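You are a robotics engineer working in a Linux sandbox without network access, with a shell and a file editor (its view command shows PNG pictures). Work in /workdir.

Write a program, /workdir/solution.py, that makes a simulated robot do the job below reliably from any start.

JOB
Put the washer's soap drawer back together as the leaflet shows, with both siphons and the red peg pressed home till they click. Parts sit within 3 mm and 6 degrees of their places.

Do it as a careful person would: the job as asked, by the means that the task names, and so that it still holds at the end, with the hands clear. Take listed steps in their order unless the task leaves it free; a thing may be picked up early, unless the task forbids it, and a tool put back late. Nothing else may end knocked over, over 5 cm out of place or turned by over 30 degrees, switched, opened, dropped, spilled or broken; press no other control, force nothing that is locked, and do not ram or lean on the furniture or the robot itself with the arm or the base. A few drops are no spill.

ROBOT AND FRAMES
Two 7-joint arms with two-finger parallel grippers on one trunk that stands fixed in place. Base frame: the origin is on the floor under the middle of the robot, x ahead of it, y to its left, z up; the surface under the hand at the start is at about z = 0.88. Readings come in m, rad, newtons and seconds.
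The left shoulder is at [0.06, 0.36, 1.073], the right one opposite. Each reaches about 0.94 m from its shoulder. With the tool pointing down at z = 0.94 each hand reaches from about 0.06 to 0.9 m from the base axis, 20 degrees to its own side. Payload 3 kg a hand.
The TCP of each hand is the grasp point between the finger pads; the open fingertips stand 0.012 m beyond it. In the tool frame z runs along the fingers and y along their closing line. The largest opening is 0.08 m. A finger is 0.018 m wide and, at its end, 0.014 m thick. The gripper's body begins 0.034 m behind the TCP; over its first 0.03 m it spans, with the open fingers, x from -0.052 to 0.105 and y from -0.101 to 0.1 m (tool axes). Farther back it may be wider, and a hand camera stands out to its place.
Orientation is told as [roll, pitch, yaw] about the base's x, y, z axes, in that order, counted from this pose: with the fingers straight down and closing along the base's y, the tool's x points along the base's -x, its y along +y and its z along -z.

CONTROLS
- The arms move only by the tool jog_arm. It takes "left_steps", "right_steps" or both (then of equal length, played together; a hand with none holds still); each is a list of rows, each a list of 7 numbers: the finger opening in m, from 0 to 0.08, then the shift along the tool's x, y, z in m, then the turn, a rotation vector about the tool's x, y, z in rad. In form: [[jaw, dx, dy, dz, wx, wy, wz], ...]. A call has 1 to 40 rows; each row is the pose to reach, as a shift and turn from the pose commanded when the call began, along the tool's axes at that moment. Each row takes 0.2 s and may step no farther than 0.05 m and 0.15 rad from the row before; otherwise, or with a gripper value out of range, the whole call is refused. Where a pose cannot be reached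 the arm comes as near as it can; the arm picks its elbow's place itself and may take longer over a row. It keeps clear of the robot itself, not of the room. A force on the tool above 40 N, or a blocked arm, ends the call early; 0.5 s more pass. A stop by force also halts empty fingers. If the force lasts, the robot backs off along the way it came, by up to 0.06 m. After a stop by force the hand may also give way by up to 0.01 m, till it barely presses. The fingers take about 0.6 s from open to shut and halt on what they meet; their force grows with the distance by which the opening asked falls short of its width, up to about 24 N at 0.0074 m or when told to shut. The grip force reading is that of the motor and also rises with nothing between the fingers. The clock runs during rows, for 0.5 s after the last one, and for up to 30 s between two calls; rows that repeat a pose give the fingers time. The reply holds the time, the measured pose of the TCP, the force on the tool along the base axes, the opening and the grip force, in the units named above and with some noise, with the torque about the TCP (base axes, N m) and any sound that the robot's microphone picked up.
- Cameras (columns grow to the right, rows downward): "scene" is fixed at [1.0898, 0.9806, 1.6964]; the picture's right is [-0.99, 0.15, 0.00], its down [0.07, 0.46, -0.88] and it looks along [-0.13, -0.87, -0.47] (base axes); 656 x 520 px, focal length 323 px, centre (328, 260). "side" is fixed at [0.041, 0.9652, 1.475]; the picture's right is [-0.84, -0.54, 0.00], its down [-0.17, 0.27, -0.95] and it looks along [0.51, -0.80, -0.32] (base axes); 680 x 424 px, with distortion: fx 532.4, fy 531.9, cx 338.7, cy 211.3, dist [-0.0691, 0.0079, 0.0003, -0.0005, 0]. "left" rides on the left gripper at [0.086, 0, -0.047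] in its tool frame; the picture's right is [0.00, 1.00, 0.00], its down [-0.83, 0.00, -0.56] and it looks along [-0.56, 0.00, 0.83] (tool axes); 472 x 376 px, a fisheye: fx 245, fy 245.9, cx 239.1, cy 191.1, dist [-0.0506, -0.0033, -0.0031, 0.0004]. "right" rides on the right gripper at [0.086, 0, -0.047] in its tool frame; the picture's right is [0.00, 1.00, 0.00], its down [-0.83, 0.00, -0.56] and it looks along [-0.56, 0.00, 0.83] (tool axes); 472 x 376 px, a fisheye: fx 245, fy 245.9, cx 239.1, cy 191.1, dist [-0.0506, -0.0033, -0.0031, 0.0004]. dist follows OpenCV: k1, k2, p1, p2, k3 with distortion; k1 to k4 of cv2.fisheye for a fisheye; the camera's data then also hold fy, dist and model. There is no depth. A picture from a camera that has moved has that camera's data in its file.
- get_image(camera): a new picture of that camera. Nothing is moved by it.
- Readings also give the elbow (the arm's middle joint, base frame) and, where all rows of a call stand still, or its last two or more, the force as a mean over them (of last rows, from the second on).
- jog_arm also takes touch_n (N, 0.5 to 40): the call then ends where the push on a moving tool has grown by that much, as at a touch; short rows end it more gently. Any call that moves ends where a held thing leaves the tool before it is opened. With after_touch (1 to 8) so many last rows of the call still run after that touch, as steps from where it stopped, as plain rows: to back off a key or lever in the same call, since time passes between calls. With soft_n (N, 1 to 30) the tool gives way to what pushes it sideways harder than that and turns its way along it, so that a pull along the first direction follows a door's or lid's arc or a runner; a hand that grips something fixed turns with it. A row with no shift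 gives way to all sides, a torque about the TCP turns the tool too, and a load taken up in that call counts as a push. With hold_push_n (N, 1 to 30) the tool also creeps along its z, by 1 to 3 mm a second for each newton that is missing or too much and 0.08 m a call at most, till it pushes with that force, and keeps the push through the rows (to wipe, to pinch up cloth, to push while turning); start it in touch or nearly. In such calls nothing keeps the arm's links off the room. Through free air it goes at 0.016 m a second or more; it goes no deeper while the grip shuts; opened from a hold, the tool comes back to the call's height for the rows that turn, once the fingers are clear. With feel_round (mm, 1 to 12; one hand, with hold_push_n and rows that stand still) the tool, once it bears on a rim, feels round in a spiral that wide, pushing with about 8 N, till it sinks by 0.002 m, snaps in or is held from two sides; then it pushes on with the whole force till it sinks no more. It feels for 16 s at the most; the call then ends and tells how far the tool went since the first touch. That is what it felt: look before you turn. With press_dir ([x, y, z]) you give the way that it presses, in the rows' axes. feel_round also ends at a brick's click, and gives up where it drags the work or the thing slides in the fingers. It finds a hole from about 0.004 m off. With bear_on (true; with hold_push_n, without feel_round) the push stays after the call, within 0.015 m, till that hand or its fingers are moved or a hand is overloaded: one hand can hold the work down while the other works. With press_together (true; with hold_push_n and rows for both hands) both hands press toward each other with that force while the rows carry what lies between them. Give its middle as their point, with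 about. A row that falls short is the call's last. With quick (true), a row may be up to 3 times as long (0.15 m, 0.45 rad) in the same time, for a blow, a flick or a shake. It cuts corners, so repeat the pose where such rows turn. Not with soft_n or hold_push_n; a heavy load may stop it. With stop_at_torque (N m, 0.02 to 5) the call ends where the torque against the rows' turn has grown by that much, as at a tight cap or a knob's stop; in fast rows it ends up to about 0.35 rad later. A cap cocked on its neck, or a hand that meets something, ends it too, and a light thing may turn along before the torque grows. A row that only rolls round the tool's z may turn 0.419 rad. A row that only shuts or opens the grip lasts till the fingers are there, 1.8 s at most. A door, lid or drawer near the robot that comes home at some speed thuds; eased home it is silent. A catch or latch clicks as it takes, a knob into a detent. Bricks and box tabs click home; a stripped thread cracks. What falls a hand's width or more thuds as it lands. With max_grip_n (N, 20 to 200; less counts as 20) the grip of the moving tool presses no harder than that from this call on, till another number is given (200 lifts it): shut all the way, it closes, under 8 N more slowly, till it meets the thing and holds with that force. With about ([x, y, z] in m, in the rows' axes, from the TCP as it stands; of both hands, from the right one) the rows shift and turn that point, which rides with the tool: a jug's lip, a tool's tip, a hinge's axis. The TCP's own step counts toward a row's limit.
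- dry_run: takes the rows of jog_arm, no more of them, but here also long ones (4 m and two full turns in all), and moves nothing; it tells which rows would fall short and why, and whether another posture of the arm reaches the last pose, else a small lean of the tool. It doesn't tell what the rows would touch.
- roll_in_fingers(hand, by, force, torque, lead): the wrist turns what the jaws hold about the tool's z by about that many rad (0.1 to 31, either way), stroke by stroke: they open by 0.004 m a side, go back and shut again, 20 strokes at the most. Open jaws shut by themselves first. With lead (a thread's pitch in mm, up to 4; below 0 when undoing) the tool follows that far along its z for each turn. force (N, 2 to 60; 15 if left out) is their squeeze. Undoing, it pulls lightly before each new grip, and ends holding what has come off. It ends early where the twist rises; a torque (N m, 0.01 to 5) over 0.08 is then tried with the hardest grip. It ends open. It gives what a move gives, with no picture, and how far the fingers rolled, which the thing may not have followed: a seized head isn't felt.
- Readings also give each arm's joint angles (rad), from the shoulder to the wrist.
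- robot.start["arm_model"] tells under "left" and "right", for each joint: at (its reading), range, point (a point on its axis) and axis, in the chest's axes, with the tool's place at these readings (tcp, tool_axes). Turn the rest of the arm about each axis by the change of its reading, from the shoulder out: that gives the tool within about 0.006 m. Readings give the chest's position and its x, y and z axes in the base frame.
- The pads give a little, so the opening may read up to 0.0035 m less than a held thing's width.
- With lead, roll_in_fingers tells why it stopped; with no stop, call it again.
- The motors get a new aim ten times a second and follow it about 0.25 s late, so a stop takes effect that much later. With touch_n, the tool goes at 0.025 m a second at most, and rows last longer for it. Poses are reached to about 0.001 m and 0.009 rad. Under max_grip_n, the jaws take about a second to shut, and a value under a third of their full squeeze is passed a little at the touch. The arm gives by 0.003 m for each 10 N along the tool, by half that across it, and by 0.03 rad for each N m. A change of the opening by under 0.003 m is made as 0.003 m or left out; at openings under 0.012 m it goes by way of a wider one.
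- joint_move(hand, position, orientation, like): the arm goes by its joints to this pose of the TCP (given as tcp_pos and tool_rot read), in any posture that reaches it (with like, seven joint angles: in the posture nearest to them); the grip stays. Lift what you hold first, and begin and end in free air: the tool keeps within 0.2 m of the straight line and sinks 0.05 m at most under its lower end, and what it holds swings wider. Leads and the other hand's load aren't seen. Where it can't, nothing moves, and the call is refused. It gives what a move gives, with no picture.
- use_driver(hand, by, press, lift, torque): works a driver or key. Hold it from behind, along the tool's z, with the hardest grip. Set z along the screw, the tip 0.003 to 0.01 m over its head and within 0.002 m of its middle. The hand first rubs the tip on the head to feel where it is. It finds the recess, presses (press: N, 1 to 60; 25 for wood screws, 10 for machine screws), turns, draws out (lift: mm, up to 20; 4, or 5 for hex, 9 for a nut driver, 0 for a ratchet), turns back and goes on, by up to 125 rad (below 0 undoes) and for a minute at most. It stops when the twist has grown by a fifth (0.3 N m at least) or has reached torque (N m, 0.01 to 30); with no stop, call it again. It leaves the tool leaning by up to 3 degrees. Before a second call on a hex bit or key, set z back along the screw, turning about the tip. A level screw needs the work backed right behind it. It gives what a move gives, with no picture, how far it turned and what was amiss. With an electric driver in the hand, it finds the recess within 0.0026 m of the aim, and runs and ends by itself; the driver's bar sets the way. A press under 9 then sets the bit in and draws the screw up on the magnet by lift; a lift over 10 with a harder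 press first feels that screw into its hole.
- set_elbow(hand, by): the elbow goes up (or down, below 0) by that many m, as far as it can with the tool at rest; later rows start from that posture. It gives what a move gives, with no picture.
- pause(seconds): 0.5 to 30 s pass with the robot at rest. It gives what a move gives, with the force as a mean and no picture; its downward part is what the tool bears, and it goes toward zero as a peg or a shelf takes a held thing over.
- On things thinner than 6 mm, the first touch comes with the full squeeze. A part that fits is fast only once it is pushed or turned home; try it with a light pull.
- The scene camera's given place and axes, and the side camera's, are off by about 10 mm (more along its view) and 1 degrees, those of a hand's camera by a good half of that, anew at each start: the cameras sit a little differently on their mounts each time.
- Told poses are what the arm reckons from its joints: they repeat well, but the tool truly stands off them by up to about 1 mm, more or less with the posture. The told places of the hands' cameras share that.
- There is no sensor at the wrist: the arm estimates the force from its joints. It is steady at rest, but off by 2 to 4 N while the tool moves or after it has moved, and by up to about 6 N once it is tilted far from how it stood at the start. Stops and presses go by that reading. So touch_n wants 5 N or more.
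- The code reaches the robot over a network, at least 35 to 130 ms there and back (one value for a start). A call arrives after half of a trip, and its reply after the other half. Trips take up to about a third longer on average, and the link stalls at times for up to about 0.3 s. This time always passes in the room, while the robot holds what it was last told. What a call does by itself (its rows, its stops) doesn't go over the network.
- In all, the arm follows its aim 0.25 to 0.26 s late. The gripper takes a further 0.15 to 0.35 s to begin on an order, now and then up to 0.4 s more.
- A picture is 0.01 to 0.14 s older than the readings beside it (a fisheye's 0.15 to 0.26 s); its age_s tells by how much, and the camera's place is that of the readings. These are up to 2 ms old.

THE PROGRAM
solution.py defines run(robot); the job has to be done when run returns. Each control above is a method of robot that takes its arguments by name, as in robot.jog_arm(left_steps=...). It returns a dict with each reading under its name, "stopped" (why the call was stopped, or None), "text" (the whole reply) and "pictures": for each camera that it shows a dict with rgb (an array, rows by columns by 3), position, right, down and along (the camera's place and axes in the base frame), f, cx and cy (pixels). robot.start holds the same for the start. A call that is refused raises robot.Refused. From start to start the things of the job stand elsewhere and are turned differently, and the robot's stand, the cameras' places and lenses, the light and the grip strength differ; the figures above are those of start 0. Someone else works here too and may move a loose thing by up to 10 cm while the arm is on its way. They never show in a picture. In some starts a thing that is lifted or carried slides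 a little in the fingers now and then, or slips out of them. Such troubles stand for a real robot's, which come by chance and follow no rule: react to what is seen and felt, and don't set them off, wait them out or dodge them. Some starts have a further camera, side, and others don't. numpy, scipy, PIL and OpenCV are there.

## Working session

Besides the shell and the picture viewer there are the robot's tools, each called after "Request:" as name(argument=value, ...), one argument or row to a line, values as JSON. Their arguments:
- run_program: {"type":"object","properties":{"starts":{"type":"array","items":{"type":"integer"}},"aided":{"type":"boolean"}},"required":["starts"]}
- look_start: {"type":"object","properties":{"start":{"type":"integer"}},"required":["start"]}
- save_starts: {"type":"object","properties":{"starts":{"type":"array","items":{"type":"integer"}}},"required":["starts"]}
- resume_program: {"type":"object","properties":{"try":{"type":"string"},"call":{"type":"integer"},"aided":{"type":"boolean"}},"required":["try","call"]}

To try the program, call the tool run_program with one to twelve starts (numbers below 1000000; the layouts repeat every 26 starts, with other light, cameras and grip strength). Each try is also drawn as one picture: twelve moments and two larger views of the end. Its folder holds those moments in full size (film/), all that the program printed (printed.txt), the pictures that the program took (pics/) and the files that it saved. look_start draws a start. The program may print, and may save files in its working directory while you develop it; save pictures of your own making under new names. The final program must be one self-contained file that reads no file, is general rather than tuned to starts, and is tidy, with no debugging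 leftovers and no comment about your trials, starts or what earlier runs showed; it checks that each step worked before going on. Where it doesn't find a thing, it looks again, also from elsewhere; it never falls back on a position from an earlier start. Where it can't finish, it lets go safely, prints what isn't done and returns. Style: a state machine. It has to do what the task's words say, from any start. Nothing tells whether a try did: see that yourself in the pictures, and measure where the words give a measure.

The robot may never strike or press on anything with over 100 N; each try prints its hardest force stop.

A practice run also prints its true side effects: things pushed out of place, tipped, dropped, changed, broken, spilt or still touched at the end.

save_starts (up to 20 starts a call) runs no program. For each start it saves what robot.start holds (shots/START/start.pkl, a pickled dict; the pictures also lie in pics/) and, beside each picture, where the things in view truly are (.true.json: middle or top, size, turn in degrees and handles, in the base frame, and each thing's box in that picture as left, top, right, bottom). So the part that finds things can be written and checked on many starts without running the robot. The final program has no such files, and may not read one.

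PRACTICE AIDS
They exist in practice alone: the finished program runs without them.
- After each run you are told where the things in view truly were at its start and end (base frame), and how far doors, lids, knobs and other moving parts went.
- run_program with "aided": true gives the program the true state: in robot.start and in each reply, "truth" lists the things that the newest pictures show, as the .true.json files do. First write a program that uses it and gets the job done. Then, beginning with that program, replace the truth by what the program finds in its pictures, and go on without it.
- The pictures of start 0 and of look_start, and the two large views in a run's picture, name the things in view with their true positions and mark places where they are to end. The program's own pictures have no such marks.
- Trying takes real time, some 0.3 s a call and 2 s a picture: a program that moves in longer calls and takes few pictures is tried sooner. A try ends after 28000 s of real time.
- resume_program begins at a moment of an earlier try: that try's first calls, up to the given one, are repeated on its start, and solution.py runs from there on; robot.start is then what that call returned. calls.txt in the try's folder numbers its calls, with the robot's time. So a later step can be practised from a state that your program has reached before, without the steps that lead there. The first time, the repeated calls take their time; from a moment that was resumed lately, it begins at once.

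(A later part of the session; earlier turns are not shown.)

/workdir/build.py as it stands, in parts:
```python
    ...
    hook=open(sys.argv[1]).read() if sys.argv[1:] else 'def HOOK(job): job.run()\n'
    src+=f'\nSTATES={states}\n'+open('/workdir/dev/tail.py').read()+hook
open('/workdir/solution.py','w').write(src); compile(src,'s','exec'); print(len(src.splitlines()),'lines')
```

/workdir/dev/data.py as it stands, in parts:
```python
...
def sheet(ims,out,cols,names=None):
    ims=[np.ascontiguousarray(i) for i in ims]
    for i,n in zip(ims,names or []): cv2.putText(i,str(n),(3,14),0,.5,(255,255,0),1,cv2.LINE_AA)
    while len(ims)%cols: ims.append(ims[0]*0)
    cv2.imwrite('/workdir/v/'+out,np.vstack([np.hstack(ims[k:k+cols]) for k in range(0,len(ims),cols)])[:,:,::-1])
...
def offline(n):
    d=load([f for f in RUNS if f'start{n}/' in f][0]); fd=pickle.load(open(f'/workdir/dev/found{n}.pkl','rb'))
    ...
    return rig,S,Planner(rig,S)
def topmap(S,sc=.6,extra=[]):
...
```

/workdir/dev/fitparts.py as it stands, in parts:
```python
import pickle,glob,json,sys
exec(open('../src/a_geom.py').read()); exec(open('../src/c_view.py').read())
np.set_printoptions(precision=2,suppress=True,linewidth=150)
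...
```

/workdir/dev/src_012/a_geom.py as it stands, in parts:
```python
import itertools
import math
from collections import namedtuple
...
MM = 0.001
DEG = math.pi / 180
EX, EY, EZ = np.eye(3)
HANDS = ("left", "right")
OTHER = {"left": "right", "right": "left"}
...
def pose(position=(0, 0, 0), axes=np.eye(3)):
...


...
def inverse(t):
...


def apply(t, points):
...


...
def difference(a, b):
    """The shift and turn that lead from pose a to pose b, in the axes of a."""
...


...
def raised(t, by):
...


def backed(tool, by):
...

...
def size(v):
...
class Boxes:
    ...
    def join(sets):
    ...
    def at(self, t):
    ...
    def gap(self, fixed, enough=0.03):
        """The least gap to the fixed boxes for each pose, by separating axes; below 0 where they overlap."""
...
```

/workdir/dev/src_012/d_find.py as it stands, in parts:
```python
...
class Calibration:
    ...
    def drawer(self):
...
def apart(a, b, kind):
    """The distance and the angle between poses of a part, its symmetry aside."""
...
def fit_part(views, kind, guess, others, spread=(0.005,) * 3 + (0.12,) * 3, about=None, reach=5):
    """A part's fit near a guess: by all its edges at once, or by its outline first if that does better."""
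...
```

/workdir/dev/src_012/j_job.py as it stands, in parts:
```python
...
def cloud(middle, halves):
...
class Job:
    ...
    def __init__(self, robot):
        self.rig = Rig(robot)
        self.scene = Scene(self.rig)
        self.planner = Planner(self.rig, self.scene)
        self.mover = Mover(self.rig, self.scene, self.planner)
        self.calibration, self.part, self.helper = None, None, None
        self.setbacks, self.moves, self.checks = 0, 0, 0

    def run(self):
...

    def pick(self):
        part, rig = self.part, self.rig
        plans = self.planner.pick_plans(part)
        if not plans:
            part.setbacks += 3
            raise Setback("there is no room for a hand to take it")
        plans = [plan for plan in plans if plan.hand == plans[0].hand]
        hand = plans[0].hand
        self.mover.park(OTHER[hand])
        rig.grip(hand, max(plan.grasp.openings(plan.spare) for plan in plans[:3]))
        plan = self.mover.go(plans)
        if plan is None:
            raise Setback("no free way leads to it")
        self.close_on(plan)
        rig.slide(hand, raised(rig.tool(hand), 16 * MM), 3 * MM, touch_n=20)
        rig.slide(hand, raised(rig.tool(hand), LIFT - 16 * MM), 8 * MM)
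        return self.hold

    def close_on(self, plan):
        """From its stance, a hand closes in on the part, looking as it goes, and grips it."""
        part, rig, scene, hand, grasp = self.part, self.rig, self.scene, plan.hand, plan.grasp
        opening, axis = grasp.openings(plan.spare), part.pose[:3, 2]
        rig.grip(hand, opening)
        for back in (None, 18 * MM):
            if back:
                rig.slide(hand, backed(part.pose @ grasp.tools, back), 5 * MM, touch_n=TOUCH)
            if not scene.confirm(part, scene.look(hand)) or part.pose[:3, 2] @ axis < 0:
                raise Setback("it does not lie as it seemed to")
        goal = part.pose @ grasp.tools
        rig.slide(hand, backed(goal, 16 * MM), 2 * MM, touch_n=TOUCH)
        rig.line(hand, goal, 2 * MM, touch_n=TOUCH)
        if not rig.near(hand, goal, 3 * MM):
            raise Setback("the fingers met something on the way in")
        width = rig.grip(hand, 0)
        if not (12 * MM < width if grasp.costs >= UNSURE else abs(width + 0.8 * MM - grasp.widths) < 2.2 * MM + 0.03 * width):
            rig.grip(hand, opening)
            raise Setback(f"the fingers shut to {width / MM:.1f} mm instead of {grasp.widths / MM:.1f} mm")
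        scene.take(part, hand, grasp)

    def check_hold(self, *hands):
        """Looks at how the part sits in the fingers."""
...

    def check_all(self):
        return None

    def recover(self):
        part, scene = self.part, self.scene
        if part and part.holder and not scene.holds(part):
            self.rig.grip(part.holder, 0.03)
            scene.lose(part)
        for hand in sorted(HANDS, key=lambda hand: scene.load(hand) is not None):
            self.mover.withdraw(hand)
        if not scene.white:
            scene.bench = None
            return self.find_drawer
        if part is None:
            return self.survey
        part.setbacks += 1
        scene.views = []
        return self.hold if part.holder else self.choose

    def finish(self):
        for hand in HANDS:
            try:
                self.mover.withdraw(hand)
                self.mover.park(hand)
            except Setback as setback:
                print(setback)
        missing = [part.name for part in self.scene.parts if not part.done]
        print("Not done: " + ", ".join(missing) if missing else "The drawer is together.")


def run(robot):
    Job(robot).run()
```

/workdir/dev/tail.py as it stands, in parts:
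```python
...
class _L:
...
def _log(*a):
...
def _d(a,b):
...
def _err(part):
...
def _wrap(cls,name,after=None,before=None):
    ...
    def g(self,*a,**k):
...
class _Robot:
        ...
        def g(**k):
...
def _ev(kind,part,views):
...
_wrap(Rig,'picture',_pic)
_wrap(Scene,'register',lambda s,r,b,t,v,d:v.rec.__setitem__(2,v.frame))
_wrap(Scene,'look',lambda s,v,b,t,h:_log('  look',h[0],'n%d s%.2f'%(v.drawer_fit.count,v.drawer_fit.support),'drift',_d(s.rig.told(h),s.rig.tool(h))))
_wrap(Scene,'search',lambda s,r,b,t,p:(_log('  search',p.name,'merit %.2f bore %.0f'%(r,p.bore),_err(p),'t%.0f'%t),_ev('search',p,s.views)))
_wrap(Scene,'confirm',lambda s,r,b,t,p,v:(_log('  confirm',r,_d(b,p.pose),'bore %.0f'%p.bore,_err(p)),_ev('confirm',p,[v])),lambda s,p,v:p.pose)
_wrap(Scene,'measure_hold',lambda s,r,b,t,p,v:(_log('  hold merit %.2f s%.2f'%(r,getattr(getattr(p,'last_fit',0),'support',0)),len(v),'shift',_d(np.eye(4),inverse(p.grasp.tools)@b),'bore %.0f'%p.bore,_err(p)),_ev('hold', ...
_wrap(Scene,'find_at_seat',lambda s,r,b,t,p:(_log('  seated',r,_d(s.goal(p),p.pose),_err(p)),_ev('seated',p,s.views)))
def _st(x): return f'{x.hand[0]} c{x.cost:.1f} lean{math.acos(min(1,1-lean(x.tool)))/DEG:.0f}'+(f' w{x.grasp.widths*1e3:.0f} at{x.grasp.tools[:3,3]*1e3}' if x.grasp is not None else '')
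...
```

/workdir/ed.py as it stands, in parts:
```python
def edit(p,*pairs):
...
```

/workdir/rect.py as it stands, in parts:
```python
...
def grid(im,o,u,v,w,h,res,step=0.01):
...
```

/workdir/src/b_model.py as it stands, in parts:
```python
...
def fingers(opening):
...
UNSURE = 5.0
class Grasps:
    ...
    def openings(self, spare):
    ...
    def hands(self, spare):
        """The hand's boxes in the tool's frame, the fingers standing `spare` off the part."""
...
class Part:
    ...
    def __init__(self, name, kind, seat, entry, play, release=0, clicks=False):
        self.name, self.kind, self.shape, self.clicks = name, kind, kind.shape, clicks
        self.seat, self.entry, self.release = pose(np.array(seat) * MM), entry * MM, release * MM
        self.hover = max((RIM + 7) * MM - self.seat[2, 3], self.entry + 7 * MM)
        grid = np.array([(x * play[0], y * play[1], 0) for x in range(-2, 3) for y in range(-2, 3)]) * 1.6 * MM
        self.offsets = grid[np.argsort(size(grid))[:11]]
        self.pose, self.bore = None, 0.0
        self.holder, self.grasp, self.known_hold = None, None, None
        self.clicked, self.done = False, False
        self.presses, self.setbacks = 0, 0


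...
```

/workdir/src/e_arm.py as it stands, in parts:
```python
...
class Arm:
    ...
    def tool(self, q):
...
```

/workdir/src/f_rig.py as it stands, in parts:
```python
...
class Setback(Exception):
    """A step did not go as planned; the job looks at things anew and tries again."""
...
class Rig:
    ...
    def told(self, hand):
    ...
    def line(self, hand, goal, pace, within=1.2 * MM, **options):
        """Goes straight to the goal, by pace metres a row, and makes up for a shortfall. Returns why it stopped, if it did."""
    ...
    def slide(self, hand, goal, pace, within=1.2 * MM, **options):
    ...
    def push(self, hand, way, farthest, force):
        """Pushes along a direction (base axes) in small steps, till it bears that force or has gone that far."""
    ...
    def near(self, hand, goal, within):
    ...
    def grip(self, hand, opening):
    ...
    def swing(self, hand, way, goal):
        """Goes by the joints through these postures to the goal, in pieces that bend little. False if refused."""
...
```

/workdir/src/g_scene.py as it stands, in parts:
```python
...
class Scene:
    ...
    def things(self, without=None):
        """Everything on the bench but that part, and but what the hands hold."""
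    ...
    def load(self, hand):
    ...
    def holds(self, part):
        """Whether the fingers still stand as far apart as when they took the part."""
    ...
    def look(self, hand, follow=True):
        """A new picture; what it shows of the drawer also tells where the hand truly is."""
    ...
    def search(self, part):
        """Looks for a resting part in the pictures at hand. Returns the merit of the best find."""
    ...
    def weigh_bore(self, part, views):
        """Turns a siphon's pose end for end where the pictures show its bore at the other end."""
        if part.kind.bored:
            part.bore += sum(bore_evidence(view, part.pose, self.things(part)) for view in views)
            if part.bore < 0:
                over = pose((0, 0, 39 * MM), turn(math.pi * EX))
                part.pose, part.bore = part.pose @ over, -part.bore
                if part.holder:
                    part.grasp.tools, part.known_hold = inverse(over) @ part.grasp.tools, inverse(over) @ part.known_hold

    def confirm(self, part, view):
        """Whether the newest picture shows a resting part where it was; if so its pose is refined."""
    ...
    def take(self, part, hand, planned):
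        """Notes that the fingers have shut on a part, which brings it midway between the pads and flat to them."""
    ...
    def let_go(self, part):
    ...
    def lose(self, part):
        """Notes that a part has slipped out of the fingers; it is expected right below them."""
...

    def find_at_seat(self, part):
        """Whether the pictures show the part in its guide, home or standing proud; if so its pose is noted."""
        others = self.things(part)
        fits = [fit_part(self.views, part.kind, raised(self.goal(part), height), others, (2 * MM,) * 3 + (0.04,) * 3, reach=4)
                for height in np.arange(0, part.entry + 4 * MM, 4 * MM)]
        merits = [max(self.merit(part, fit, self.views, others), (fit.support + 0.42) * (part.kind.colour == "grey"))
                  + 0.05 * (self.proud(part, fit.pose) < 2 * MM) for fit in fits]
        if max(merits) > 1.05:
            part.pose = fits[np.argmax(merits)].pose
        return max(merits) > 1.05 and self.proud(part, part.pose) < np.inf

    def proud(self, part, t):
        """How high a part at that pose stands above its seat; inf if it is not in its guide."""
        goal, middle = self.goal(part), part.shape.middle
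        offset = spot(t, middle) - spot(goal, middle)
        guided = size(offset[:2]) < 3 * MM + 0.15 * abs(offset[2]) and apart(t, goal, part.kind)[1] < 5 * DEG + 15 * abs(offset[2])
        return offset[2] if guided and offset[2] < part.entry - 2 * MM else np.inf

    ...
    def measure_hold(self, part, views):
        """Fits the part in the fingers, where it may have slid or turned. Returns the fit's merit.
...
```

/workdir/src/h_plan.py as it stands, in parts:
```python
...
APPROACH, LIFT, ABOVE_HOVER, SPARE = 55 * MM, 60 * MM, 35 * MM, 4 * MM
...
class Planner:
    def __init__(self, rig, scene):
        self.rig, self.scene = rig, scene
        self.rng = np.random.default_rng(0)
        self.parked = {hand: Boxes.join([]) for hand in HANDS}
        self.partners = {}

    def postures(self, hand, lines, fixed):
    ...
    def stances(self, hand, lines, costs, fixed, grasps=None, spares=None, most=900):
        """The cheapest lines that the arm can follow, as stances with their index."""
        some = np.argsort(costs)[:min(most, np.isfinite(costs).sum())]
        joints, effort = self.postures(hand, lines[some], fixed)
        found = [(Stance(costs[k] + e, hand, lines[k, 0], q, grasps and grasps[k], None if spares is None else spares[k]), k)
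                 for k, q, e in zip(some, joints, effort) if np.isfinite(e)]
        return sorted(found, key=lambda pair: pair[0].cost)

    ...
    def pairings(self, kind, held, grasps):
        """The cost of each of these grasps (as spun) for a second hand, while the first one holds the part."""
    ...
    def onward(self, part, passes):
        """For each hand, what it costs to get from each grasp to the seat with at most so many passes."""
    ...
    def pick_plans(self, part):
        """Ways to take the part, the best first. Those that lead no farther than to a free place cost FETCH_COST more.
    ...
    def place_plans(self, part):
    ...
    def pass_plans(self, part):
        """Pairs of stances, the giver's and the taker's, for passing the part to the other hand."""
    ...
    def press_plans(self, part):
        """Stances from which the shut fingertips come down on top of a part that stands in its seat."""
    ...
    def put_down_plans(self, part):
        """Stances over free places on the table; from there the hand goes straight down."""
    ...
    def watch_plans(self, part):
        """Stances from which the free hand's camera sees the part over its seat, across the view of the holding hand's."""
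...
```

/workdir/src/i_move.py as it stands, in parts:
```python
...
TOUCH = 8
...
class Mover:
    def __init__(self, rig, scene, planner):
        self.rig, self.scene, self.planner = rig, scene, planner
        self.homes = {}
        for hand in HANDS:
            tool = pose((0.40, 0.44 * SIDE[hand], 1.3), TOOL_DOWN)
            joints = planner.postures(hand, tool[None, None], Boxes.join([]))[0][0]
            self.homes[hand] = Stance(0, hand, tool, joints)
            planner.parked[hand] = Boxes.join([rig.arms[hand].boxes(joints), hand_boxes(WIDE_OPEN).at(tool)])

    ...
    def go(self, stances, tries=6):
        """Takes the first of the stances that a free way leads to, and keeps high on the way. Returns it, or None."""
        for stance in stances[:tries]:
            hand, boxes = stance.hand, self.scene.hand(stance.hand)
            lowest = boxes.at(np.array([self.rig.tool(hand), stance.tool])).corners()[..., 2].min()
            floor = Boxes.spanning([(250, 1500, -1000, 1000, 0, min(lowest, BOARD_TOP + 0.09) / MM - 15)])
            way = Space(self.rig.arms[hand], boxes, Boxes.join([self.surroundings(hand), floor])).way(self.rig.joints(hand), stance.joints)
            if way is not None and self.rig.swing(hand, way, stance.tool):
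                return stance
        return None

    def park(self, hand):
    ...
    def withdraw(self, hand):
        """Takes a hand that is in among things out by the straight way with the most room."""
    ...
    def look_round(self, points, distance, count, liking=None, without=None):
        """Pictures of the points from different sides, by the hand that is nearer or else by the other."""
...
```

```bash
cd /workdir && cat > /tmp/e1.py <<'EOF'
from ed import edit
edit('src/j_job.py',
('    def pick(self):','    def check_all(self):'),
'''    def pick(self):
        part, rig = self.part, self.rig
        plans = self.planner.pick_plans(part)
        if not plans:
            part.setbacks += 2
            raise Setback("there is no room for a hand to take it")
        plans = [plan for plan in plans if plan.hand == plans[0].hand]
        hand = plans[0].hand
        self.mover.park(OTHER[hand])
        rig.grip(hand, max(plan.grasp.openings(plan.spare) for plan in plans[:3]))
        plan = self.mover.go(plans)
        if plan is None:
            raise Setback("no free way leads to it")
        self.close_on(plan)
        rig.slide(hand, raised(rig.tool(hand), 16 * MM), 3 * MM, touch_n=20)
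        rig.slide(hand, raised(rig.tool(hand), plan.lift - 16 * MM), 8 * MM)
        return self.hold

    def close_on(self, plan):
        """From its stance, a hand closes in on the part, looking as it goes, and grips it."""
        part, rig, scene, hand, grasp = self.part, self.rig, self.scene, plan.hand, plan.grasp
        opening, axis = grasp.openings(plan.spare), part.pose[:3, 2]
        rig.grip(hand, opening)
        for back in (None, 18 * MM):
            if back:
                rig.slide(hand, backed(part.pose @ grasp.tools, back), 5 * MM, touch_n=TOUCH)
            if not scene.confirm(part, scene.look(hand)) or part.pose[:3, 2] @ axis < 0:
                raise Setback("it does not lie as it seemed to")
        goal = part.pose @ grasp.tools
        rig.slide(hand, backed(goal, 16 * MM), 2 * MM, touch_n=TOUCH)
        rig.line(hand, goal, 2 * MM, touch_n=TOUCH)
        if not rig.near(hand, goal, 3 * MM):
            raise Setback("the fingers met something on the way in")
        if not part.holder and np.ptp(apply(part.pose, part.shape.points)[:, 2]) < 7 * MM:
            rig.push(hand, -EZ, 3 * MM, 4)
        width = rig.grip(hand, 0)
        if not (12 * MM < width if grasp.costs >= UNSURE else abs(width + 0.8 * MM - grasp.widths) < 2.2 * MM + 0.03 * width):
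            rig.grip(hand, opening)
            raise Setback(f"the fingers shut to {width / MM:.1f} mm instead of {grasp.widths / MM:.1f} mm")
        scene.take(part, hand, grasp)

    def check_grip(self):
        if not self.scene.holds(self.part):
            raise Setback("it has slipped out of the fingers")

    def look_at_hold(self, with_both):
        """Measures how the part sits in the fingers. Returns the merit of that, and whether it has slid."""
        part, scene, before = self.part, self.scene, self.part.grasp.tools
        views = [scene.look(part.holder)] + ([scene.look(OTHER[part.holder], follow=False)] if with_both else [])
        self.check_grip()
        merit = scene.measure_hold(part, views)
        distance, angle = apart(inverse(before), inverse(part.grasp.tools), part.kind)
        return merit, distance > 3.5 * MM or angle > 7 * DEG

    def hold_is_unchanged(self, with_both):
        merit, slid = self.look_at_hold(with_both)
        if merit < 0.8:
            raise Setback("it is not in the fingers as it should be")
        return not slid

    def hold(self):
        """With the part in a hand: to its seat if this hold allows that, else to the other hand, else onto the table."""
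        part, mover = self.part, self.mover
        self.moves += 1
        self.check_grip()
        if part.grasp.costs >= UNSURE or self.moves > 7 or part.misfits > 1 or part.setbacks >= self.MOST_SETBACKS:
            return self.put_down
        merit, slid = self.look_at_hold(False)
        if slid or merit < 1.1:
            self.hold_is_unchanged(mover.go(self.planner.watch_plans(part)) is not None)
        mover.park(OTHER[part.holder])
        stance = mover.go(self.planner.place_plans(part))
        if stance is None:
            return self.hand_over
        part.relabel(stance.grasp.tools @ inverse(part.grasp.tools))
        return self.insert

    def hand_over(self):
        part, rig, mover = self.part, self.rig, self.mover
        giver, taker = part.holder, OTHER[part.holder]
        for giving, taking in itertools.islice(self.planner.pass_plans(part), 8):
            rig.grip(taker, taking.grasp.openings(taking.spare))
            if mover.go([giving]) and mover.go([taking]):
                break
        else:
            return self.put_down
        if not self.hold_is_unchanged(True):
            return self.hold
        given = part.grasp
        self.close_on(taking)
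        goal = backed(rig.tool(giver), APPROACH)
        for spare in (SPARE + 2 * MM, 12 * MM):
            rig.grip(giver, given.openings(spare))
            if not rig.line(giver, goal, 4 * MM, touch_n=TOUCH):
                return self.hold
        raise Setback("the first hand does not come free")

    def put_down(self):
        part, rig, scene = self.part, self.rig, self.scene
        hand = part.holder
        self.mover.park(OTHER[hand])
        if self.mover.go(self.planner.put_down_plans(part)) is None:
            raise Setback("there is no free place to put it down")
        self.check_grip()
        start = rig.tool(hand)
        if not rig.line(hand, raised(start, 20 * MM - LIFT), 5 * MM, touch_n=TOUCH):
            rig.line(hand, raised(start, -LIFT - 2 * MM), 1.2 * MM, touch_n=TOUCH)
        rig.grip(hand, rig.opening(hand) + 20 * MM)
        scene.let_go(part)
        part.setbacks, part.misfits = part.setbacks + 1, 0
        rig.slide(hand, raised(rig.tool(hand), LIFT), 5 * MM)
        return self.choose

    def over_seat(self, height, offset=(0, 0, 0)):
        """The tool's pose that holds the part so high over its seat, and so far off it along the drawer's axes."""
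        return self.scene.goal(self.part) @ pose(height * EZ + offset) @ self.part.grasp.tools

    def insert(self):
        """Aims by what both hands' cameras show; where the part does not go in, it aims anew and feels round."""
        part, rig = self.part, self.rig
        watched = self.mover.go(self.planner.watch_plans(part)) is not None
        if not self.hold_is_unchanged(watched):
            return self.hold
        for count, offset in enumerate(part.offsets[:1] + part.offsets):
            if count in (0, 1, 4, 8):
                rig.slide(part.holder, self.over_seat(part.hover), 5 * MM, touch_n=TOUCH)
                if not self.hold_is_unchanged(watched):
                    self.mover.withdraw(part.holder)
                    return self.hold
            if self.lower(offset):
                return self.release
        part.misfits += 1
        raise Setback("it does not go into its place")

    def lower(self, offset):
        """Lowers the part into its guide and tells whether it went in; if not, it is raised again."""
        part, rig, hand = self.part, self.rig, self.part.holder
        if not any(rig.line(hand, self.over_seat(part.entry + height, offset), 2.5 * MM, np.inf, touch_n=TOUCH)
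                   for height in (5 * MM, 3 * MM, 1.5 * MM)):
            rig.line(hand, self.over_seat(part.release - 1.5 * MM, offset), 1.5 * MM, 3 * MM, touch_n=TOUCH)
        self.check_grip()
        height = rig.tool(hand)[2, 3] - self.over_seat(0)[2, 3]
        if height < part.release + max(2 * MM, 0.3 * (part.entry - part.release)):
            return True
        rig.slide(hand, raised(rig.tool(hand), max(part.entry + 6 * MM - height, 3 * MM)), 3 * MM)
        return False

    def release(self):
        part, rig, scene, hand = self.part, self.rig, self.scene, self.part.holder
        way_out = np.array([backed(rig.tool(hand), share * APPROACH) for share in (0, 0.25, 0.5, 1)])
        spare = next((spare for spare in (12 * MM, 8 * MM, 6 * MM)
                      if part.grasp.hands(spare).at(way_out).gap(scene.things(part)).min() > 1.5 * MM), SPARE)
        rig.grip(hand, part.grasp.openings(spare))
        scene.let_go(part)
        part.presses = part.misfits = 0
        rig.slide(hand, way_out[-1], 4 * MM)
        if part.clicks and rig.grip(hand, 0) > 3 * MM:
            part.holder = hand
            raise Setback("it has come along with the fingers")
        return self.press if part.clicks else self.verify

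    def press(self):
        """The shut fingertips push the part down its guide: firmly if it has to click, else lightly."""
        part, rig, scene = self.part, self.rig, self.scene
        part.presses += 1
        plans = self.planner.press_plans(part)
        hand = plans[0].hand if plans else HANDS[0]
        self.mover.park(OTHER[hand])
        rig.grip(hand, 0)
        stance = self.mover.go([plan for plan in plans if plan.hand == hand])
        if stance is None:
            raise Setback("no hand gets over it to press it")
        scene.look(hand)
        height = np.clip(scene.proud(part, part.pose), 0, part.entry)
        rig.sounds = ""
        rig.line(hand, raised(stance.tool, height + 4 * MM - APPROACH), 3 * MM, 0.5 * MM, touch_n=TOUCH)
        rig.push(hand, -EZ, rig.tool(hand)[2, 3] - stance.tool[2, 3] + APPROACH + 5 * MM, 29 if part.clicks else 10)
        part.clicked = part.clicks and ("snap" in rig.sounds or "click" in rig.sounds)
        rig.slide(hand, stance.tool, 6 * MM)
        scene.views = []
        return self.verify

    def verify(self):
        """A part that clicks is home once it has clicked; any other has to be seen in its seat."""
        part, scene = self.part, self.scene
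        top = apply(scene.goal(part), part.shape.points[np.argsort(part.shape.points[:, 2])[-12:]])
        face = scene.drawer[:3, 0] * (not part.kind.round)
        for _ in range(0 if part.clicked else 2):
            self.mover.look_round(top, 0.17, 2, lambda ways: 1.5 * np.abs(ways @ face), part)
            if scene.find_at_seat(part):
                break
        if part.clicked if part.clicks else scene.is_home(part):
            part.done, part.pose = True, scene.goal(part)
            self.planner.shunned = []
            return self.choose
        if part.pose is not None and scene.proud(part, part.pose) < np.inf and part.presses < 3:
            return self.press
        raise Setback("it does not sit in its place")

''',
('    def check_all(self):','def run(robot):'),
'''    def check_all(self):
        """A last look over the drawer. A part that is clearly seen out of its seat is done again."""
        scene = self.scene
        self.checks, scene.views = self.checks + 1, []
        self.mover.look_round(apply(scene.drawer, cloud(0.05 * EZ, (0.11, 0.05, 0))), 0.2, 3)
        again = False
        for part in scene.parts:
            if part.done and not part.clicks:
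                if not scene.find_at_seat(part) and scene.search(part) > 1.3 and scene.proud(part, part.pose) == np.inf:
                    part.done, again = False, True
                else:
                    part.pose = scene.goal(part)
        return self.choose if again and self.checks < 3 else None

    def recover(self):
        part, scene = self.part, self.scene
        self.planner.shunned += self.mover.latest
        if part and part.holder and not scene.holds(part):
            self.rig.grip(part.holder, 0.03)
            scene.lose(part)
        for hand in sorted(HANDS, key=lambda hand: scene.load(hand) is not None):
            self.mover.withdraw(hand)
        if not scene.white:
            scene.bench = None
            return self.find_drawer
        if part is None:
            return self.survey
        part.setbacks += 1
        scene.views = []
        return self.hold if part.holder else self.choose

    def finish(self):
        """Puts down what a hand still holds, takes both hands away, and tells how far the job got."""
        steps = [self.put_down] * bool(self.part and self.part.holder)
        for step in steps + [functools.partial(move, hand) for move in (self.mover.withdraw, self.mover.park) for hand in HANDS]:
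            try:
                step()
            except Setback as setback:
                print(setback)
        missing = [part.name for part in self.scene.parts if not part.done]
        print("Not done: " + ", ".join(missing) if missing else "The drawer is together.")


''',
'self.calibration, self.part, self.helper = None, None, None','self.calibration, self.part = None, None')
edit('src/a_geom.py','import itertools\n','import functools\nimport itertools\n')
edit('src/b_model.py','self.offsets = grid[np.argsort(size(grid))[:11]]','self.offsets = list(grid[np.argsort(size(grid))[:11]])',
'''        self.presses, self.setbacks = 0, 0
''','''        self.presses, self.misfits, self.setbacks = 0, 0, 0

    def relabel(self, by):
        """Notes the same hold anew, for the part's frame turned into one in which it looks alike."""
        self.grasp.tools, self.known_hold = by @ self.grasp.tools, by @ self.known_hold
''')
edit('src/g_scene.py','''                    part.grasp.tools, part.known_hold = inverse(over) @ part.grasp.tools, inverse(over) @ part.known_hold
''','''                    part.relabel(inverse(over))
''',
('    def find_at_seat(self, part):','    def proud(self'),
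'''    def find_at_seat(self, part):
        """Whether the pictures show the part in its guide, home or standing proud. Its pose is noted, or None."""
        others = self.things(part)
        fits = [fit_part(self.views, part.kind, raised(self.goal(part), height), others, (2 * MM,) * 3 + (0.04,) * 3, reach=4)
                for height in np.arange(0, part.entry + 4 * MM, 4 * MM)]
        merits = [max(self.merit(part, fit, self.views, others), (fit.support + 0.42) * (part.kind.colour == "grey"))
                  + 0.05 * (self.proud(part, fit.pose) < 2 * MM) for fit in fits]
        self.seat_merit = max(merits)
        part.pose = fits[np.argmax(merits)].pose if max(merits) > 1.05 else None
        return part.pose is not None and self.proud(part, part.pose) < np.inf

    def is_home(self, part):
        return part.pose is not None and (max(self.proud(part, part.pose), 0)
                                          + 20 * MM * apart(part.pose, self.goal(part), part.kind)[1] < 3 * MM)

''')
edit('src/h_plan.py','        self.partners = {}\n','        self.partners, self.shunned = {}, []\n',
'''        """The cheapest lines that the arm can follow, as stances with their index."""
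''','''        """The cheapest lines that the arm can follow, as stances with their index. What has failed before costs more."""
        for stance in self.shunned:
            if stance.hand == hand:
                costs = costs + 0.7 * np.exp(-size(difference(stance.tool, lines[:, 0]) * (25, 25, 25, 2, 2, 2)) ** 2)
''')
edit('src/i_move.py','        self.homes = {}\n','        self.homes, self.latest = {}, []\n',
'''            if way is not None and self.rig.swing(hand, way, stance.tool):
''','''            self.latest = [stance]
            if way is not None and self.rig.swing(hand, way, stance.tool):
''')
EOF
cat ed.py; python /tmp/e1.py; cat dev/data.py dev/diag.py
```

```text
def edit(p,*pairs):
    p='/workdir/'+p; s=open(p).read()
    for a,b in zip(pairs[::2],pairs[1::2]):
        if isinstance(a,tuple):
            i=s.index(a[0]); j=s.index(a[1],i+1) if a[1] else len(s); s=s[:i]+b+s[j:]
        else:
            assert s.count(a)==1,(s.count(a),a); s=s.replace(a,b)
    open(p,'w').write(s)
import pickle,time,json,glob,sys,os
for f in sorted(glob.glob('/workdir/src/*.py')): exec(compile(open(f).read(),f,'exec'))
np.set_printoptions(precision=2,suppress=True,linewidth=170)
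RUNS=sorted(glob.glob('/workdir/runs/0[01][09]_start*/data.pkl'))
def load(f):
    d=pickle.load(open(f,'rb')); d['n']=int(f.split('start')[1].split('/')[0]); return d
def sheet(ims,out,cols,names=None):
    ims=[np.ascontiguousarray(i) for i in ims]
    for i,n in zip(ims,names or []): cv2.putText(i,str(n),(3,14),0,.5,(255,255,0),1,cv2.LINE_AA)
    while len(ims)%cols: ims.append(ims[0]*0)
    cv2.imwrite('/workdir/v/'+out,np.vstack([np.hstack(ims[k:k+cols]) for k in range(0,len(ims),cols)])[:,:,::-1])
def wire(im,proj,B,col,sc=1,off=(0,0)):
    for c in B.corners().reshape(-1,8,3):
        for i,j in[(0,1),(2,3),(4,5),(6,7),(0,2),(1,3),(4,6),(5,7),(0,4),(1,5),(2,6),(3,7)]:
            u=proj(c[i]+np.linspace(0,1,8)[:,None]*(c[j]-c[i]))-off; cv2.polylines(im,[np.round(((u+.5)*sc-.5)*8).astype(np.int32)],False,col,1,cv2.LINE_AA,3)
def mkview(e):
    v=View(e['pic'],e['hand']); h=e['hand']; o=OTHER[h]
    v.hides=Boxes.join([Boxes.join([fingers(e['jaw'][h]),PALM]).at(e['tools'][h]),hand_boxes(e['jaw'][o]).at(e['tools'][o])]); v.tag=e['tag']; return v
CAL=pickle.load(open('/workdir/dev/cal.pkl','rb')) if os.path.exists('/workdir/dev/cal.pkl') else {}
def views(d):
    V=[mkview(e) for e in d['log']]
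    for v,fr in zip(V,CAL[d['n']]['frames']): v.frame=fr
    return V
def drawfit(v,F,k=0,sc=2,crop=None):
    im=cv2.resize(v.rgb,None,fx=sc,fy=sc,interpolation=cv2.INTER_CUBIC); e=F.edges[k]; u=v.pixels(apply(F.pose,e.points)); ok=(np.abs(e.misses(F.pose))<.9)&(e.weight>.3)
    for p,o in zip(u,ok): cv2.circle(im,tuple(np.round(((p+.5)*sc-.5)*8).astype(int)),6,(0,255,0) if o else (255,0,0),-1,cv2.LINE_AA,3)
    if crop and len(u):
        c=(u.mean(0)*sc).astype(int); im=np.pad(im,((crop,crop),(crop,crop),(0,0)))[c[1]+crop//2:c[1]+crop//2+crop,c[0]+crop//2:c[0]+crop//2+crop]
    return im
def setup(n):
    d=load([f for f in RUNS if f'start{n}/' in f][0]); V=views(d); TB=CAL[n]['drawer']; L=pickle.load(open(f'/workdir/dev/found{n}.pkl','rb'))['L']
    for h in HANDS:
        w=np.median([white_of(v,TB) for v in V if v.hand==h and v.tag in('cal','survey')],0)
        for v in V:
            if v.hand==h: v.set_backdrop(w,TB,Boxes.join([FURNITURE.at(TB),LEAFLET.at(L)]))
    return d,[v for v in V if v.tag!='leaflet'],TB
def crop(v,im,P,r=50,out=240):
    u=v.pixels(P); M=np.float32([[out/2/r,0,out/2-u[0]*out/2/r],[0,out/2/r,out/2-u[1]*out/2/r]]); return cv2.warpAffine(im,M,(out,out),flags=cv2.INTER_CUBIC)
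def tintim(v,c): return np.repeat((v.tint(c)*255).astype(np.uint8)[...,None],3,2)
class FakeRobot:
    class Refused(Exception): pass
    def __init__(s,start): s.start=start
def offline(n):
    d=load([f for f in RUNS if f'start{n}/' in f][0]); fd=pickle.load(open(f'/workdir/dev/found{n}.pkl','rb'))
    rig=Rig(FakeRobot(d['start'])); S=Scene(rig); S.bench=S.drawer=CAL[n]['drawer']; S.leaflet=fd['L']
    for p in S.parts: p.pose=settled(fd['poses'].get(p.name),p.kind,S.bench)
    for p,r in zip(S.parts[2:6],(0,1,2,3)): p.pose=S.bench@p.kind.racks[r]
    return rig,S,Planner(rig,S)
def topmap(S,sc=.6,extra=[]):
    im=np.full((int(520*sc),int(900*sc),3),255,np.uint8); B=inverse(S.bench)
    pr=lambda P:(apply(B,P)[:,:2]*1e3*(1,-1)+(450,290))*sc
    def dr(Bx,col):
        for c in Bx.corners().reshape(-1,8,3): cv2.polylines(im,[cv2.convexHull(np.round(pr(c)*8).astype(np.int32))],True,col,1,cv2.LINE_AA,3)
    dr(Boxes.join([BODY.solid,FITTINGS,Boxes.spanning([BOARD])]).at(S.bench),(170,170,170)); dr(S.furniture(),(200,160,120))
    C=dict(purple=(140,0,200),yellow=(210,180,0),grey=(80,80,80),green=(0,150,0),blue=(0,0,255),teal=(0,150,150),pink=(255,100,180),red=(255,0,0),black=(0,0,0))
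    for p in S.parts:
        if p.pose is not None: dr(p.shape.solid.at(p.pose),C[p.kind.colour])
    for Bx,c in extra: dr(Bx,c)
    return im
exec(open('data.py').read())
def named(S,part):
    out=[(p.kind.colour,p.shape.solid.at(p.pose)) for p in S.parts if p is not part and p.pose is not None]
    out+=[('body',BODY.solid.at(S.drawer)),('fit',FITTINGS.at(S.bench)),('bench',BENCH.at(S.bench)),('leaflet',LEAFLET.at(S.leaflet))]
    F=FURNITURE.at(S.bench); out+=[(f'furn{k}',Boxes(F.frames[k:k+1],F.halves[k:k+1])) for k in range(len(F.halves))]
    return out
def why(S,part,boxes,need):
    return [(n,[int(k) for k in range(len(boxes.halves)) if Boxes(boxes.frames[...,k:k+1,:,:],boxes.halves[k:k+1]).gap(B).min()<need],round(float(boxes.gap(B).min())*1e3,1)) for n,B in named(S,part) if boxes.gap(B).min()<need]
def diag_pick(n,idx):
    rig,S,PL=offline(n)
    for p in S.parts[:idx]: p.pose=S.goal(p)
    part=S.parts[idx]; G,index=PL.spun(part.kind,part.kind.grasps); T=part.pose@G.tools; keep=lean(T)<1.02; G=G[keep]; T=T[keep]
    lines=np.stack([backed(T,b) for b in (APPROACH,30*MM,12*MM,0)]+[raised(T,u) for u in (20*MM,40*MM,LIFT)],1)
    g=least_gap(G.hands(2.5*MM),lines,S.things(part),-1); firm=G.costs<UNSURE
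    print(n,part.name,'grasps',len(g),'free firm',((g>.7*MM)&firm).sum(),'free loose',((g>.7*MM)&~firm).sum())
    o=np.argsort(-g+~firm)[:3]
    for k in o:
        print('  gap %.1f lean %.0f w%.0f'%(g[k]*1e3,math.acos(1-lean(T[k]))/DEG,G.widths[k]*1e3),why(S,part,G[k].hands(2.5*MM).at(lines[k]),.7*MM))
    ok=np.nonzero(g>.7*MM)[0]
    for h in HANDS:
        if not len(ok): break
        arm=rig.arms[h]; q,v=arm.postures_for(lines[ok,0],4); i=np.nonzero(v)[0]
        if not v.any(): print('  ',h,'no IK'); continue
        path,th=arm.follow(lines[ok][i][:,[0,1,3,5,6]],q[v])
        if not th.any(): print('  ',h,'no follow'); continue
        lg=Space(arm,None,S.things(part)).limb_gap(path[th]).min(1); b=lg.argmax()
        print('  ',h,'ik',v.any(1).sum(),'follow',th.sum(),'limbgap %.1f'%(lg.max()*1e3),why(S,part,arm.boxes(path[th][b]),7*MM))
if __name__=='__main__':
    for a in sys.argv[1:]: diag_pick(*map(int,a.split(':')))
```

```bash
cd /workdir && cat > /tmp/e2.py <<'EOF'
from ed import edit
edit('src/g_scene.py',
('    def find_at_seat(self, part):','    def proud(self'),
'''    def fit_at_seat(self, part):
        """The best pose for the part in or near its guide, and its merit. Grey is told by its edges, as shadows look grey."""
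        others = self.things(part)
        fits = [fit_part(self.views, part.kind, raised(self.goal(part), height), others, (2 * MM,) * 3 + (0.04,) * 3, reach=4)
                for height in np.arange(0, part.entry + 4 * MM, 4 * MM)]
        merits = [max(self.merit(part, fit, self.views, others), (fit.support + 0.42) * (part.kind.colour == "grey"))
                  + 0.05 * (self.proud(part, fit.pose) < 2 * MM) for fit in fits]
        return fits[np.argmax(merits)].pose, max(merits)

    def find_at_seat(self, part):
        """Whether the pictures show the part in its guide, home or standing proud; if so its pose is noted."""
        t, merit = self.fit_at_seat(part)
        if merit > 1.05:
            part.pose = t
        return merit > 1.05 and self.proud(part, t) < np.inf

    def is_home(self, part):
        return max(self.proud(part, part.pose), 0) + 20 * MM * apart(part.pose, self.goal(part), part.kind)[1] < 3 * MM

''')
edit('src/j_job.py',
('        for _ in range(0 if part.clicked else 2):','    def check_all'),
'''        seen = part.clicked
        for _ in range(2):
            if not seen:
                self.mover.look_round(top, 0.17, 2, lambda ways: 1.5 * np.abs(ways @ face), part)
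                seen = scene.find_at_seat(part)
        if not seen:
            raise Setback("it does not sit in its place")
        if part.clicked if part.clicks else scene.is_home(part):
            part.done, part.pose = True, scene.goal(part)
            self.planner.shunned = []
            return self.choose
        if part.presses < 3:
            return self.press
        raise Setback("it does not go home")

''','(SPARE + 2 * MM, 12 * MM)','(SPARE, 2 * SPARE)')
edit('dev/tail.py',
"_wrap(Scene,'register',lambda s,r,b,t,v,d:v.rec.__setitem__(2,v.frame))","_wrap(Scene,'register',lambda s,r,b,t,v,*a:(v.rec.__setitem__(2,v.frame),setattr(v,'drawer_fit',r)))",
"lambda s,v,b,t,h:_log('  look',h[0],'n%d s%.2f'%(v.drawer_fit.count,v.drawer_fit.support),'drift',_d(s.rig.told(h),s.rig.tool(h)))","lambda s,v,b,t,h,**k:_log('  look',h[0],'n%d s%.2f'%(v.drawer_fit.count,v.drawer_fit.support),'drift',difference(s.rig.told(h),s.rig.tool(h))[:3]*1e3,'dr',difference(s.bench,s.drawer)[[0,1,5]]*(1e3,1e3,1/DEG))",
"'  hold merit %.2f s%.2f'%(r,getattr(getattr(p,'last_fit',0),'support',0))","'  hold merit %.2f'%r",
"_wrap(Scene,'find_at_seat',lambda s,r,b,t,p:(_log('  seated',r,_d(s.goal(p),p.pose),_err(p)),_ev('seated',p,s.views)))",
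"_wrap(Scene,'fit_at_seat',lambda s,r,b,t,p:(_log('  seatfit',p.name,'merit %.2f'%r[1],_d(s.goal(p),r[0]),'proud %.1f'%(s.proud(p,r[0])*1e3))))\n_wrap(Scene,'find_at_seat',lambda s,r,b,t,p:(_log('  seated',r,_err(p)),_ev('seated',p,s.views)))")
EOF
python /tmp/e2.py; cd dev; cat > t_pass.py <<'EOF'
exec(open('data.py').read())
rig,S,PL=offline(1); p=S.parts[0]; K=p.kind; G=K.grasps
spun,idx=PL.spun(K,G)
tables=next(PL.onward(p,0))
good=np.isfinite(tables['left'])|np.isfinite(tables['right'])
print(len(G.costs),'placeable',good.sum())
def d(g): return 'w%.0f z%.0f appr%.0f xz%.1f c%.1f'%(g.widths*1e3,g.tools[2,3]*1e3,math.degrees(math.asin(np.clip(g.tools[2,2],-1,1))),g.tools[2,0],g.costs)
print('placeable:',sorted({(round(G.tools[k,2,3]*1e3),round(math.degrees(math.asin(np.clip(G.tools[k,2,2],-1,1))))) for k in np.nonzero(good)[0]}))
for n,i in ((1,0),(15,1),(16,1),(22,0),(8,0)):
    rig,S,PL2=offline(n); p=S.parts[i]; PL2.partners=PL.partners
    plans=PL2.pick_plans(p); b=plans[0]
    pr=PL2.pairings(p.kind,b.grasp,spun)
    print(n,'tilt',round(math.degrees(math.acos(p.pose[2,2]))),d(b.grasp),'cost %.1f'%b.cost,'partners',np.isfinite(pr).sum(),'good partners',np.isfinite(pr[good[idx]]).sum(),len(plans))
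EOF
OMP_NUM_THREADS=1 python t_pass.py
```

```text
567 placeable 29
placeable: [(25, -90), (28, -90), (28, -75), (31, -60), (32, -90), (32, -75), (34, -60), (34, -45), (35, -90), (35, -75), (35, -60), (37, -45), (38, -60), (39, -90), (39, -75)]
1 tilt 87 w19 z21 appr-15 xz-1.0 c0.8 cost 9.9 partners 42 good partners 0 15
15 tilt 89 w19 z19 appr0 xz-1.0 c0.8 cost 8.8 partners 46 good partners 0 28
16 tilt 88 w39 z20 appr0 xz0.0 c1.3 cost 11.0 partners 374 good partners 0 18
22 tilt 89 w39 z20 appr0 xz0.0 c1.8 cost 10.4 partners 387 good partners 0 15
8 tilt 88 w39 z20 appr0 xz0.0 c1.8 cost 10.8 partners 387 good partners 0 40
```

```bash
cd /workdir/dev && sed -i 's/(APPROACH,30\*MM,12\*MM,0)\]+\[raised(T,u) for u in (20\*MM,40\*MM,LIFT)\]/(30*MM,16*MM,7*MM,0)]+[raised(T,u) for u in (7*MM,13*MM,20*MM)]/' diag.py && OMP_NUM_THREADS=1 python diag.py 3:9 9:9 8:1; cat maps.py | head -20; cat lay.py | head -30
```

```text
3 drawer front grasps 466 free firm 4 free loose 0
  gap 10.4 lean 18 w66 []
  gap 5.6 lean 18 w66 []
  gap 1.7 lean 3 w66 []
   left no IK
   right ik 4 follow 12 limbgap -33.3 [('furn9', [5], -35.6)]
9 drawer front grasps 484 free firm 6 free loose 0
  gap 12.0 lean 17 w66 []
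  gap 7.9 lean 2 w66 []
  gap 6.3 lean 2 w66 []
   left no IK
   right ik 6 follow 20 limbgap -46.3 [('furn9', [5], -46.4)]
8 bleach siphon grasps 7060 free firm 0 free loose 0
  gap -6.8 lean 15 w39 [('body', [12], -0.9), ('leaflet', [1, 6, 7, 9], -6.8)]
  gap -8.2 lean 15 w39 [('body', [12], -0.9), ('bench', [0], 0.6), ('leaflet', [1, 6, 7, 9], -8.2)]
  gap -9.7 lean 44 w39 [('red', [6, 7], -9.7), ('bench', [1], 0.2)]
exec(open('/workdir/dev/data.py').read())
ns=list(map(int,sys.argv[1:])); ims=[]
for n in ns:
    rig,S,PL=offline(n); ims.append(topmap(S,.55)); print(n,S.bench[:2,3],math.degrees(math.atan2(S.bench[1,0],S.bench[0,0])).__round__(),difference(S.bench,S.leaflet)[[0,1,5]].round(3))
sheet(ims,'a.png',3,ns)
import json,glob,numpy as np,math
def truth(n):
    T={}
    for f in sorted(glob.glob(f'/workdir/shots/{n}/pics/*.true.json')):
        for t in json.load(open(f))['things']:
            k=t['name'] if t['name']!='divider' else 'divider%s'%t['centre']; T[k]=t
    return T
if __name__=='__main__':
  for n in range(26):
    T=truth(n); b=T.get('dispenser body') or dict(centre=[0,0,0],yaw=0); a=math.radians(b['yaw']); R=np.array([[math.cos(a),-math.sin(a)],[math.sin(a),math.cos(a)]]); o=np.array(b['centre'][:2])+R@(0.0077,0)
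    s=f"{n:2d} D({o[0]:.2f},{o[1]:.2f},{b['yaw']:.0f})"
    for k,c in (('softener siphon','pu'),('bleach siphon','ye'),('measuring beaker','bk'),('softener cover','cv'),('release peg','pg'),('drawer front','fr')):
        if k not in T: s+=f' {c} ?'; continue
        t=T[k]; p=R.T@(np.array(t['centre'][:2])-o)*1e3; s+=f" {c}({p[0]:.0f},{p[1]:.0f},{t['centre'][2]*1e3-889:.0f}|{(t['yaw']-b['yaw']+180)%360-180:.0f},{t['tilt']})"
    print(s)
```

```bash
cd /workdir/dev && python lay.py | cut -c1-220; cat > m2.py <<'EOF'
exec(open('/workdir/dev/data.py').read())
ims=[]
for n in (3,9,8,25):
    rig,S,PL=offline(n); ims.append(topmap(S,.7))
sheet(ims,'a.png',2,(3,9,8,25))
EOF
python m2.py
```

```text
 0 D(0.66,0.00,-90) pu(13,108,9|43,90) ye(-229,-9,9|115,90) bk(186,76,27|-19,0) cv(105,110,13|0,0) pg(-90,115,17|0,180) fr(253,80,32|0,0)
 1 D(0.66,-0.05,-90) pu(-345,33,0|44,90) ye(-174,7,9|-34,90) bk(260,4,27|44,0) cv(105,110,13|0,0) pg(-90,115,17|0,180) fr(181,91,32|167,0)
 2 D(0.66,0.00,-90) pu(-33,-118,6|-78,112) ye(12,110,9|155,90) bk(199,77,27|-92,0) cv(105,110,13|0,0) pg(-90,115,17|0,180) fr(253,80,32|0,0)
 3 D(0.66,0.00,-90) pu(-347,72,0|-130,90) ye(122,132,9|-22,90) bk(183,-16,27|96,0) cv(179,64,13|-145,0) pg(-90,115,17|0,180) fr(345,13,4|-19,86)
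 4 D(0.70,-0.05,-90) pu(-292,57,9|86,89) ye(-361,72,0|-149,90) bk(205,135,27|24,0) cv(105,110,13|0,0) pg(-90,115,17|0,180) fr(332,78,4|-1,90)
 5 D(0.70,-0.10,-90) pu(-297,72,9|11,90) ye(-200,115,19|0,0) bk(48,107,27|-43,0) cv(181,117,13|-166,0) pg(-90,115,17|0,180) fr(274,1,32|59,0)
 6 D(0.66,0.00,-90) pu(-169,-5,9|-28,90) ye(-162,49,9|88,90) bk(215,-50,27|0,0) cv(179,124,13|74,0) pg(-90,115,17|0,180) fr(229,27,32|67,0)
 7 D(0.70,-0.05,-90) pu(-167,8,9|-175,90) ye(-295,25,9|-85,90) bk(215,-50,27|0,0) cv(44,112,13|-93,0) pg(-90,115,17|0,180) fr(236,12,32|-102,0)
 8 D(0.66,0.00,-90) pu(-38,89,9|-106,90) ye(-32,190,0|-76,90) bk(204,138,27|-93,0) cv(105,110,13|0,0) pg(-90,115,17|0,180) fr(269,37,32|175,0)
 9 D(0.66,0.00,-90) pu(-166,4,9|-77,90) ye(-28,120,9|-53,90) bk(166,52,27|-68,0) cv(37,119,13|12,0) pg(-90,115,17|0,180) fr(346,22,4|-16,86)
10 D(0.70,-0.05,-90) pu(-287,-29,9|-108,90) ye(3,158,9|127,90) bk(5,-164,11|174,87) cv(194,29,13|-99,0) pg(-90,115,17|0,180) fr(291,14,32|3,0)
11 D(0.66,-0.15,-90) pu(-260,115,19|0,0) ye(-21,106,9|93,90) bk(287,44,27|-121,0) cv(105,110,13|0,0) pg(-90,115,17|0,180) fr(207,70,32|167,0)
12 D(0.66,-0.05,-90) pu(-292,-67,9|-77,90) ye(-200,115,19|0,0) bk(201,10,27|94,0) cv(171,129,13|-154,0) pg(-90,115,17|0,180) fr(253,80,32|0,0)
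13 D(0.66,0.00,-90) pu(9,123,9|98,90) ye(-200,115,19|0,0) bk(188,118,27|-169,0) cv(105,110,13|0,0) pg(-90,115,17|0,180) fr(225,12,32|-74,0)
14 D(0.60,-0.15,-90) pu(-260,115,19|0,0) ye(20,158,9|103,90) bk(215,-50,27|0,0) cv(183,110,13|-52,0) pg(-90,115,17|0,180) fr(269,1,32|88,0)
15 D(0.70,-0.05,-90) pu(-314,-79,5|143,73) ye(32,97,9|18,90) bk(156,-20,27|-94,0) cv(105,110,13|0,0) pg(-90,115,17|0,180) fr(253,80,32|0,0)
16 D(0.70,-0.15,-90) pu(-293,-4,9|174,90) ye(51,115,9|-80,90) bk(352,116,11|-92,87) cv(105,110,13|0,0) pg(-90,115,17|0,180) fr(244,-25,32|85,0)
17 D(0.66,-0.10,-90) pu(25,135,9|1,89) ye(-288,-15,9|-20,90) bk(203,-41,27|106,0) cv(139,113,13|105,0) pg(-90,115,17|0,180) fr(286,30,32|99,0)
18 D(0.66,0.00,-90) pu(-314,13,5|141,73) ye(-158,14,9|-16,89) bk(250,-35,27|-83,0) cv(64,107,13|-91,0) pg(-90,115,17|0,180) fr(253,80,32|0,0)
19 D(0.66,-0.15,-90) pu(-297,35,9|11,90) ye(-305,-14,8|-146,120) bk(20,118,27|-58,0) cv(189,35,13|75,0) pg(-90,115,17|0,180) fr(253,80,32|0,0)
20 D(0.70,-0.05,-90) pu(-300,-8,9|144,90) ye(114,90,9|-111,90) bk(175,-9,27|-30,0) cv(179,118,13|10,0) pg(-90,115,17|0,180) fr(295,67,32|145,0)
21 D(0.01,0.00,0) pu(624,-28,9|20,90) ye(622,-200,19|90,0) bk(747,233,27|-71,0) cv(640,185,13|36,0) pg(622,-90,17|90,180) fr(675,301,32|99,0)
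22 D(0.66,0.00,-90) pu(-287,-42,9|-3,90) ye(25,-98,9|54,89) bk(296,88,27|-151,0) cv(185,27,13|168,0) pg(-90,115,17|0,180) fr(313,15,31|90,6)
23 D(0.70,0.05,-90) pu(-228,25,9|-97,90) ye(-298,47,9|-166,90) bk(191,-11,27|-25,0) cv(177,130,13|-155,0) pg(-90,115,17|0,180) fr(253,80,32|0,0)
24 D(0.70,-0.10,-90) pu(-289,9,9|-64,90) ye(-15,-157,0|86,90) bk(298,115,27|-43,0) cv(105,110,13|0,0) pg(-90,115,17|0,180) fr(186,64,32|162,0)
25 D(0.70,0.00,-90) pu(-167,-2,9|32,90) ye(-305,7,7|-146,116) bk(98,119,27|72,0) cv(180,126,13|-123,0) pg(-90,115,17|0,180) fr(253,80,32|0,0)
```

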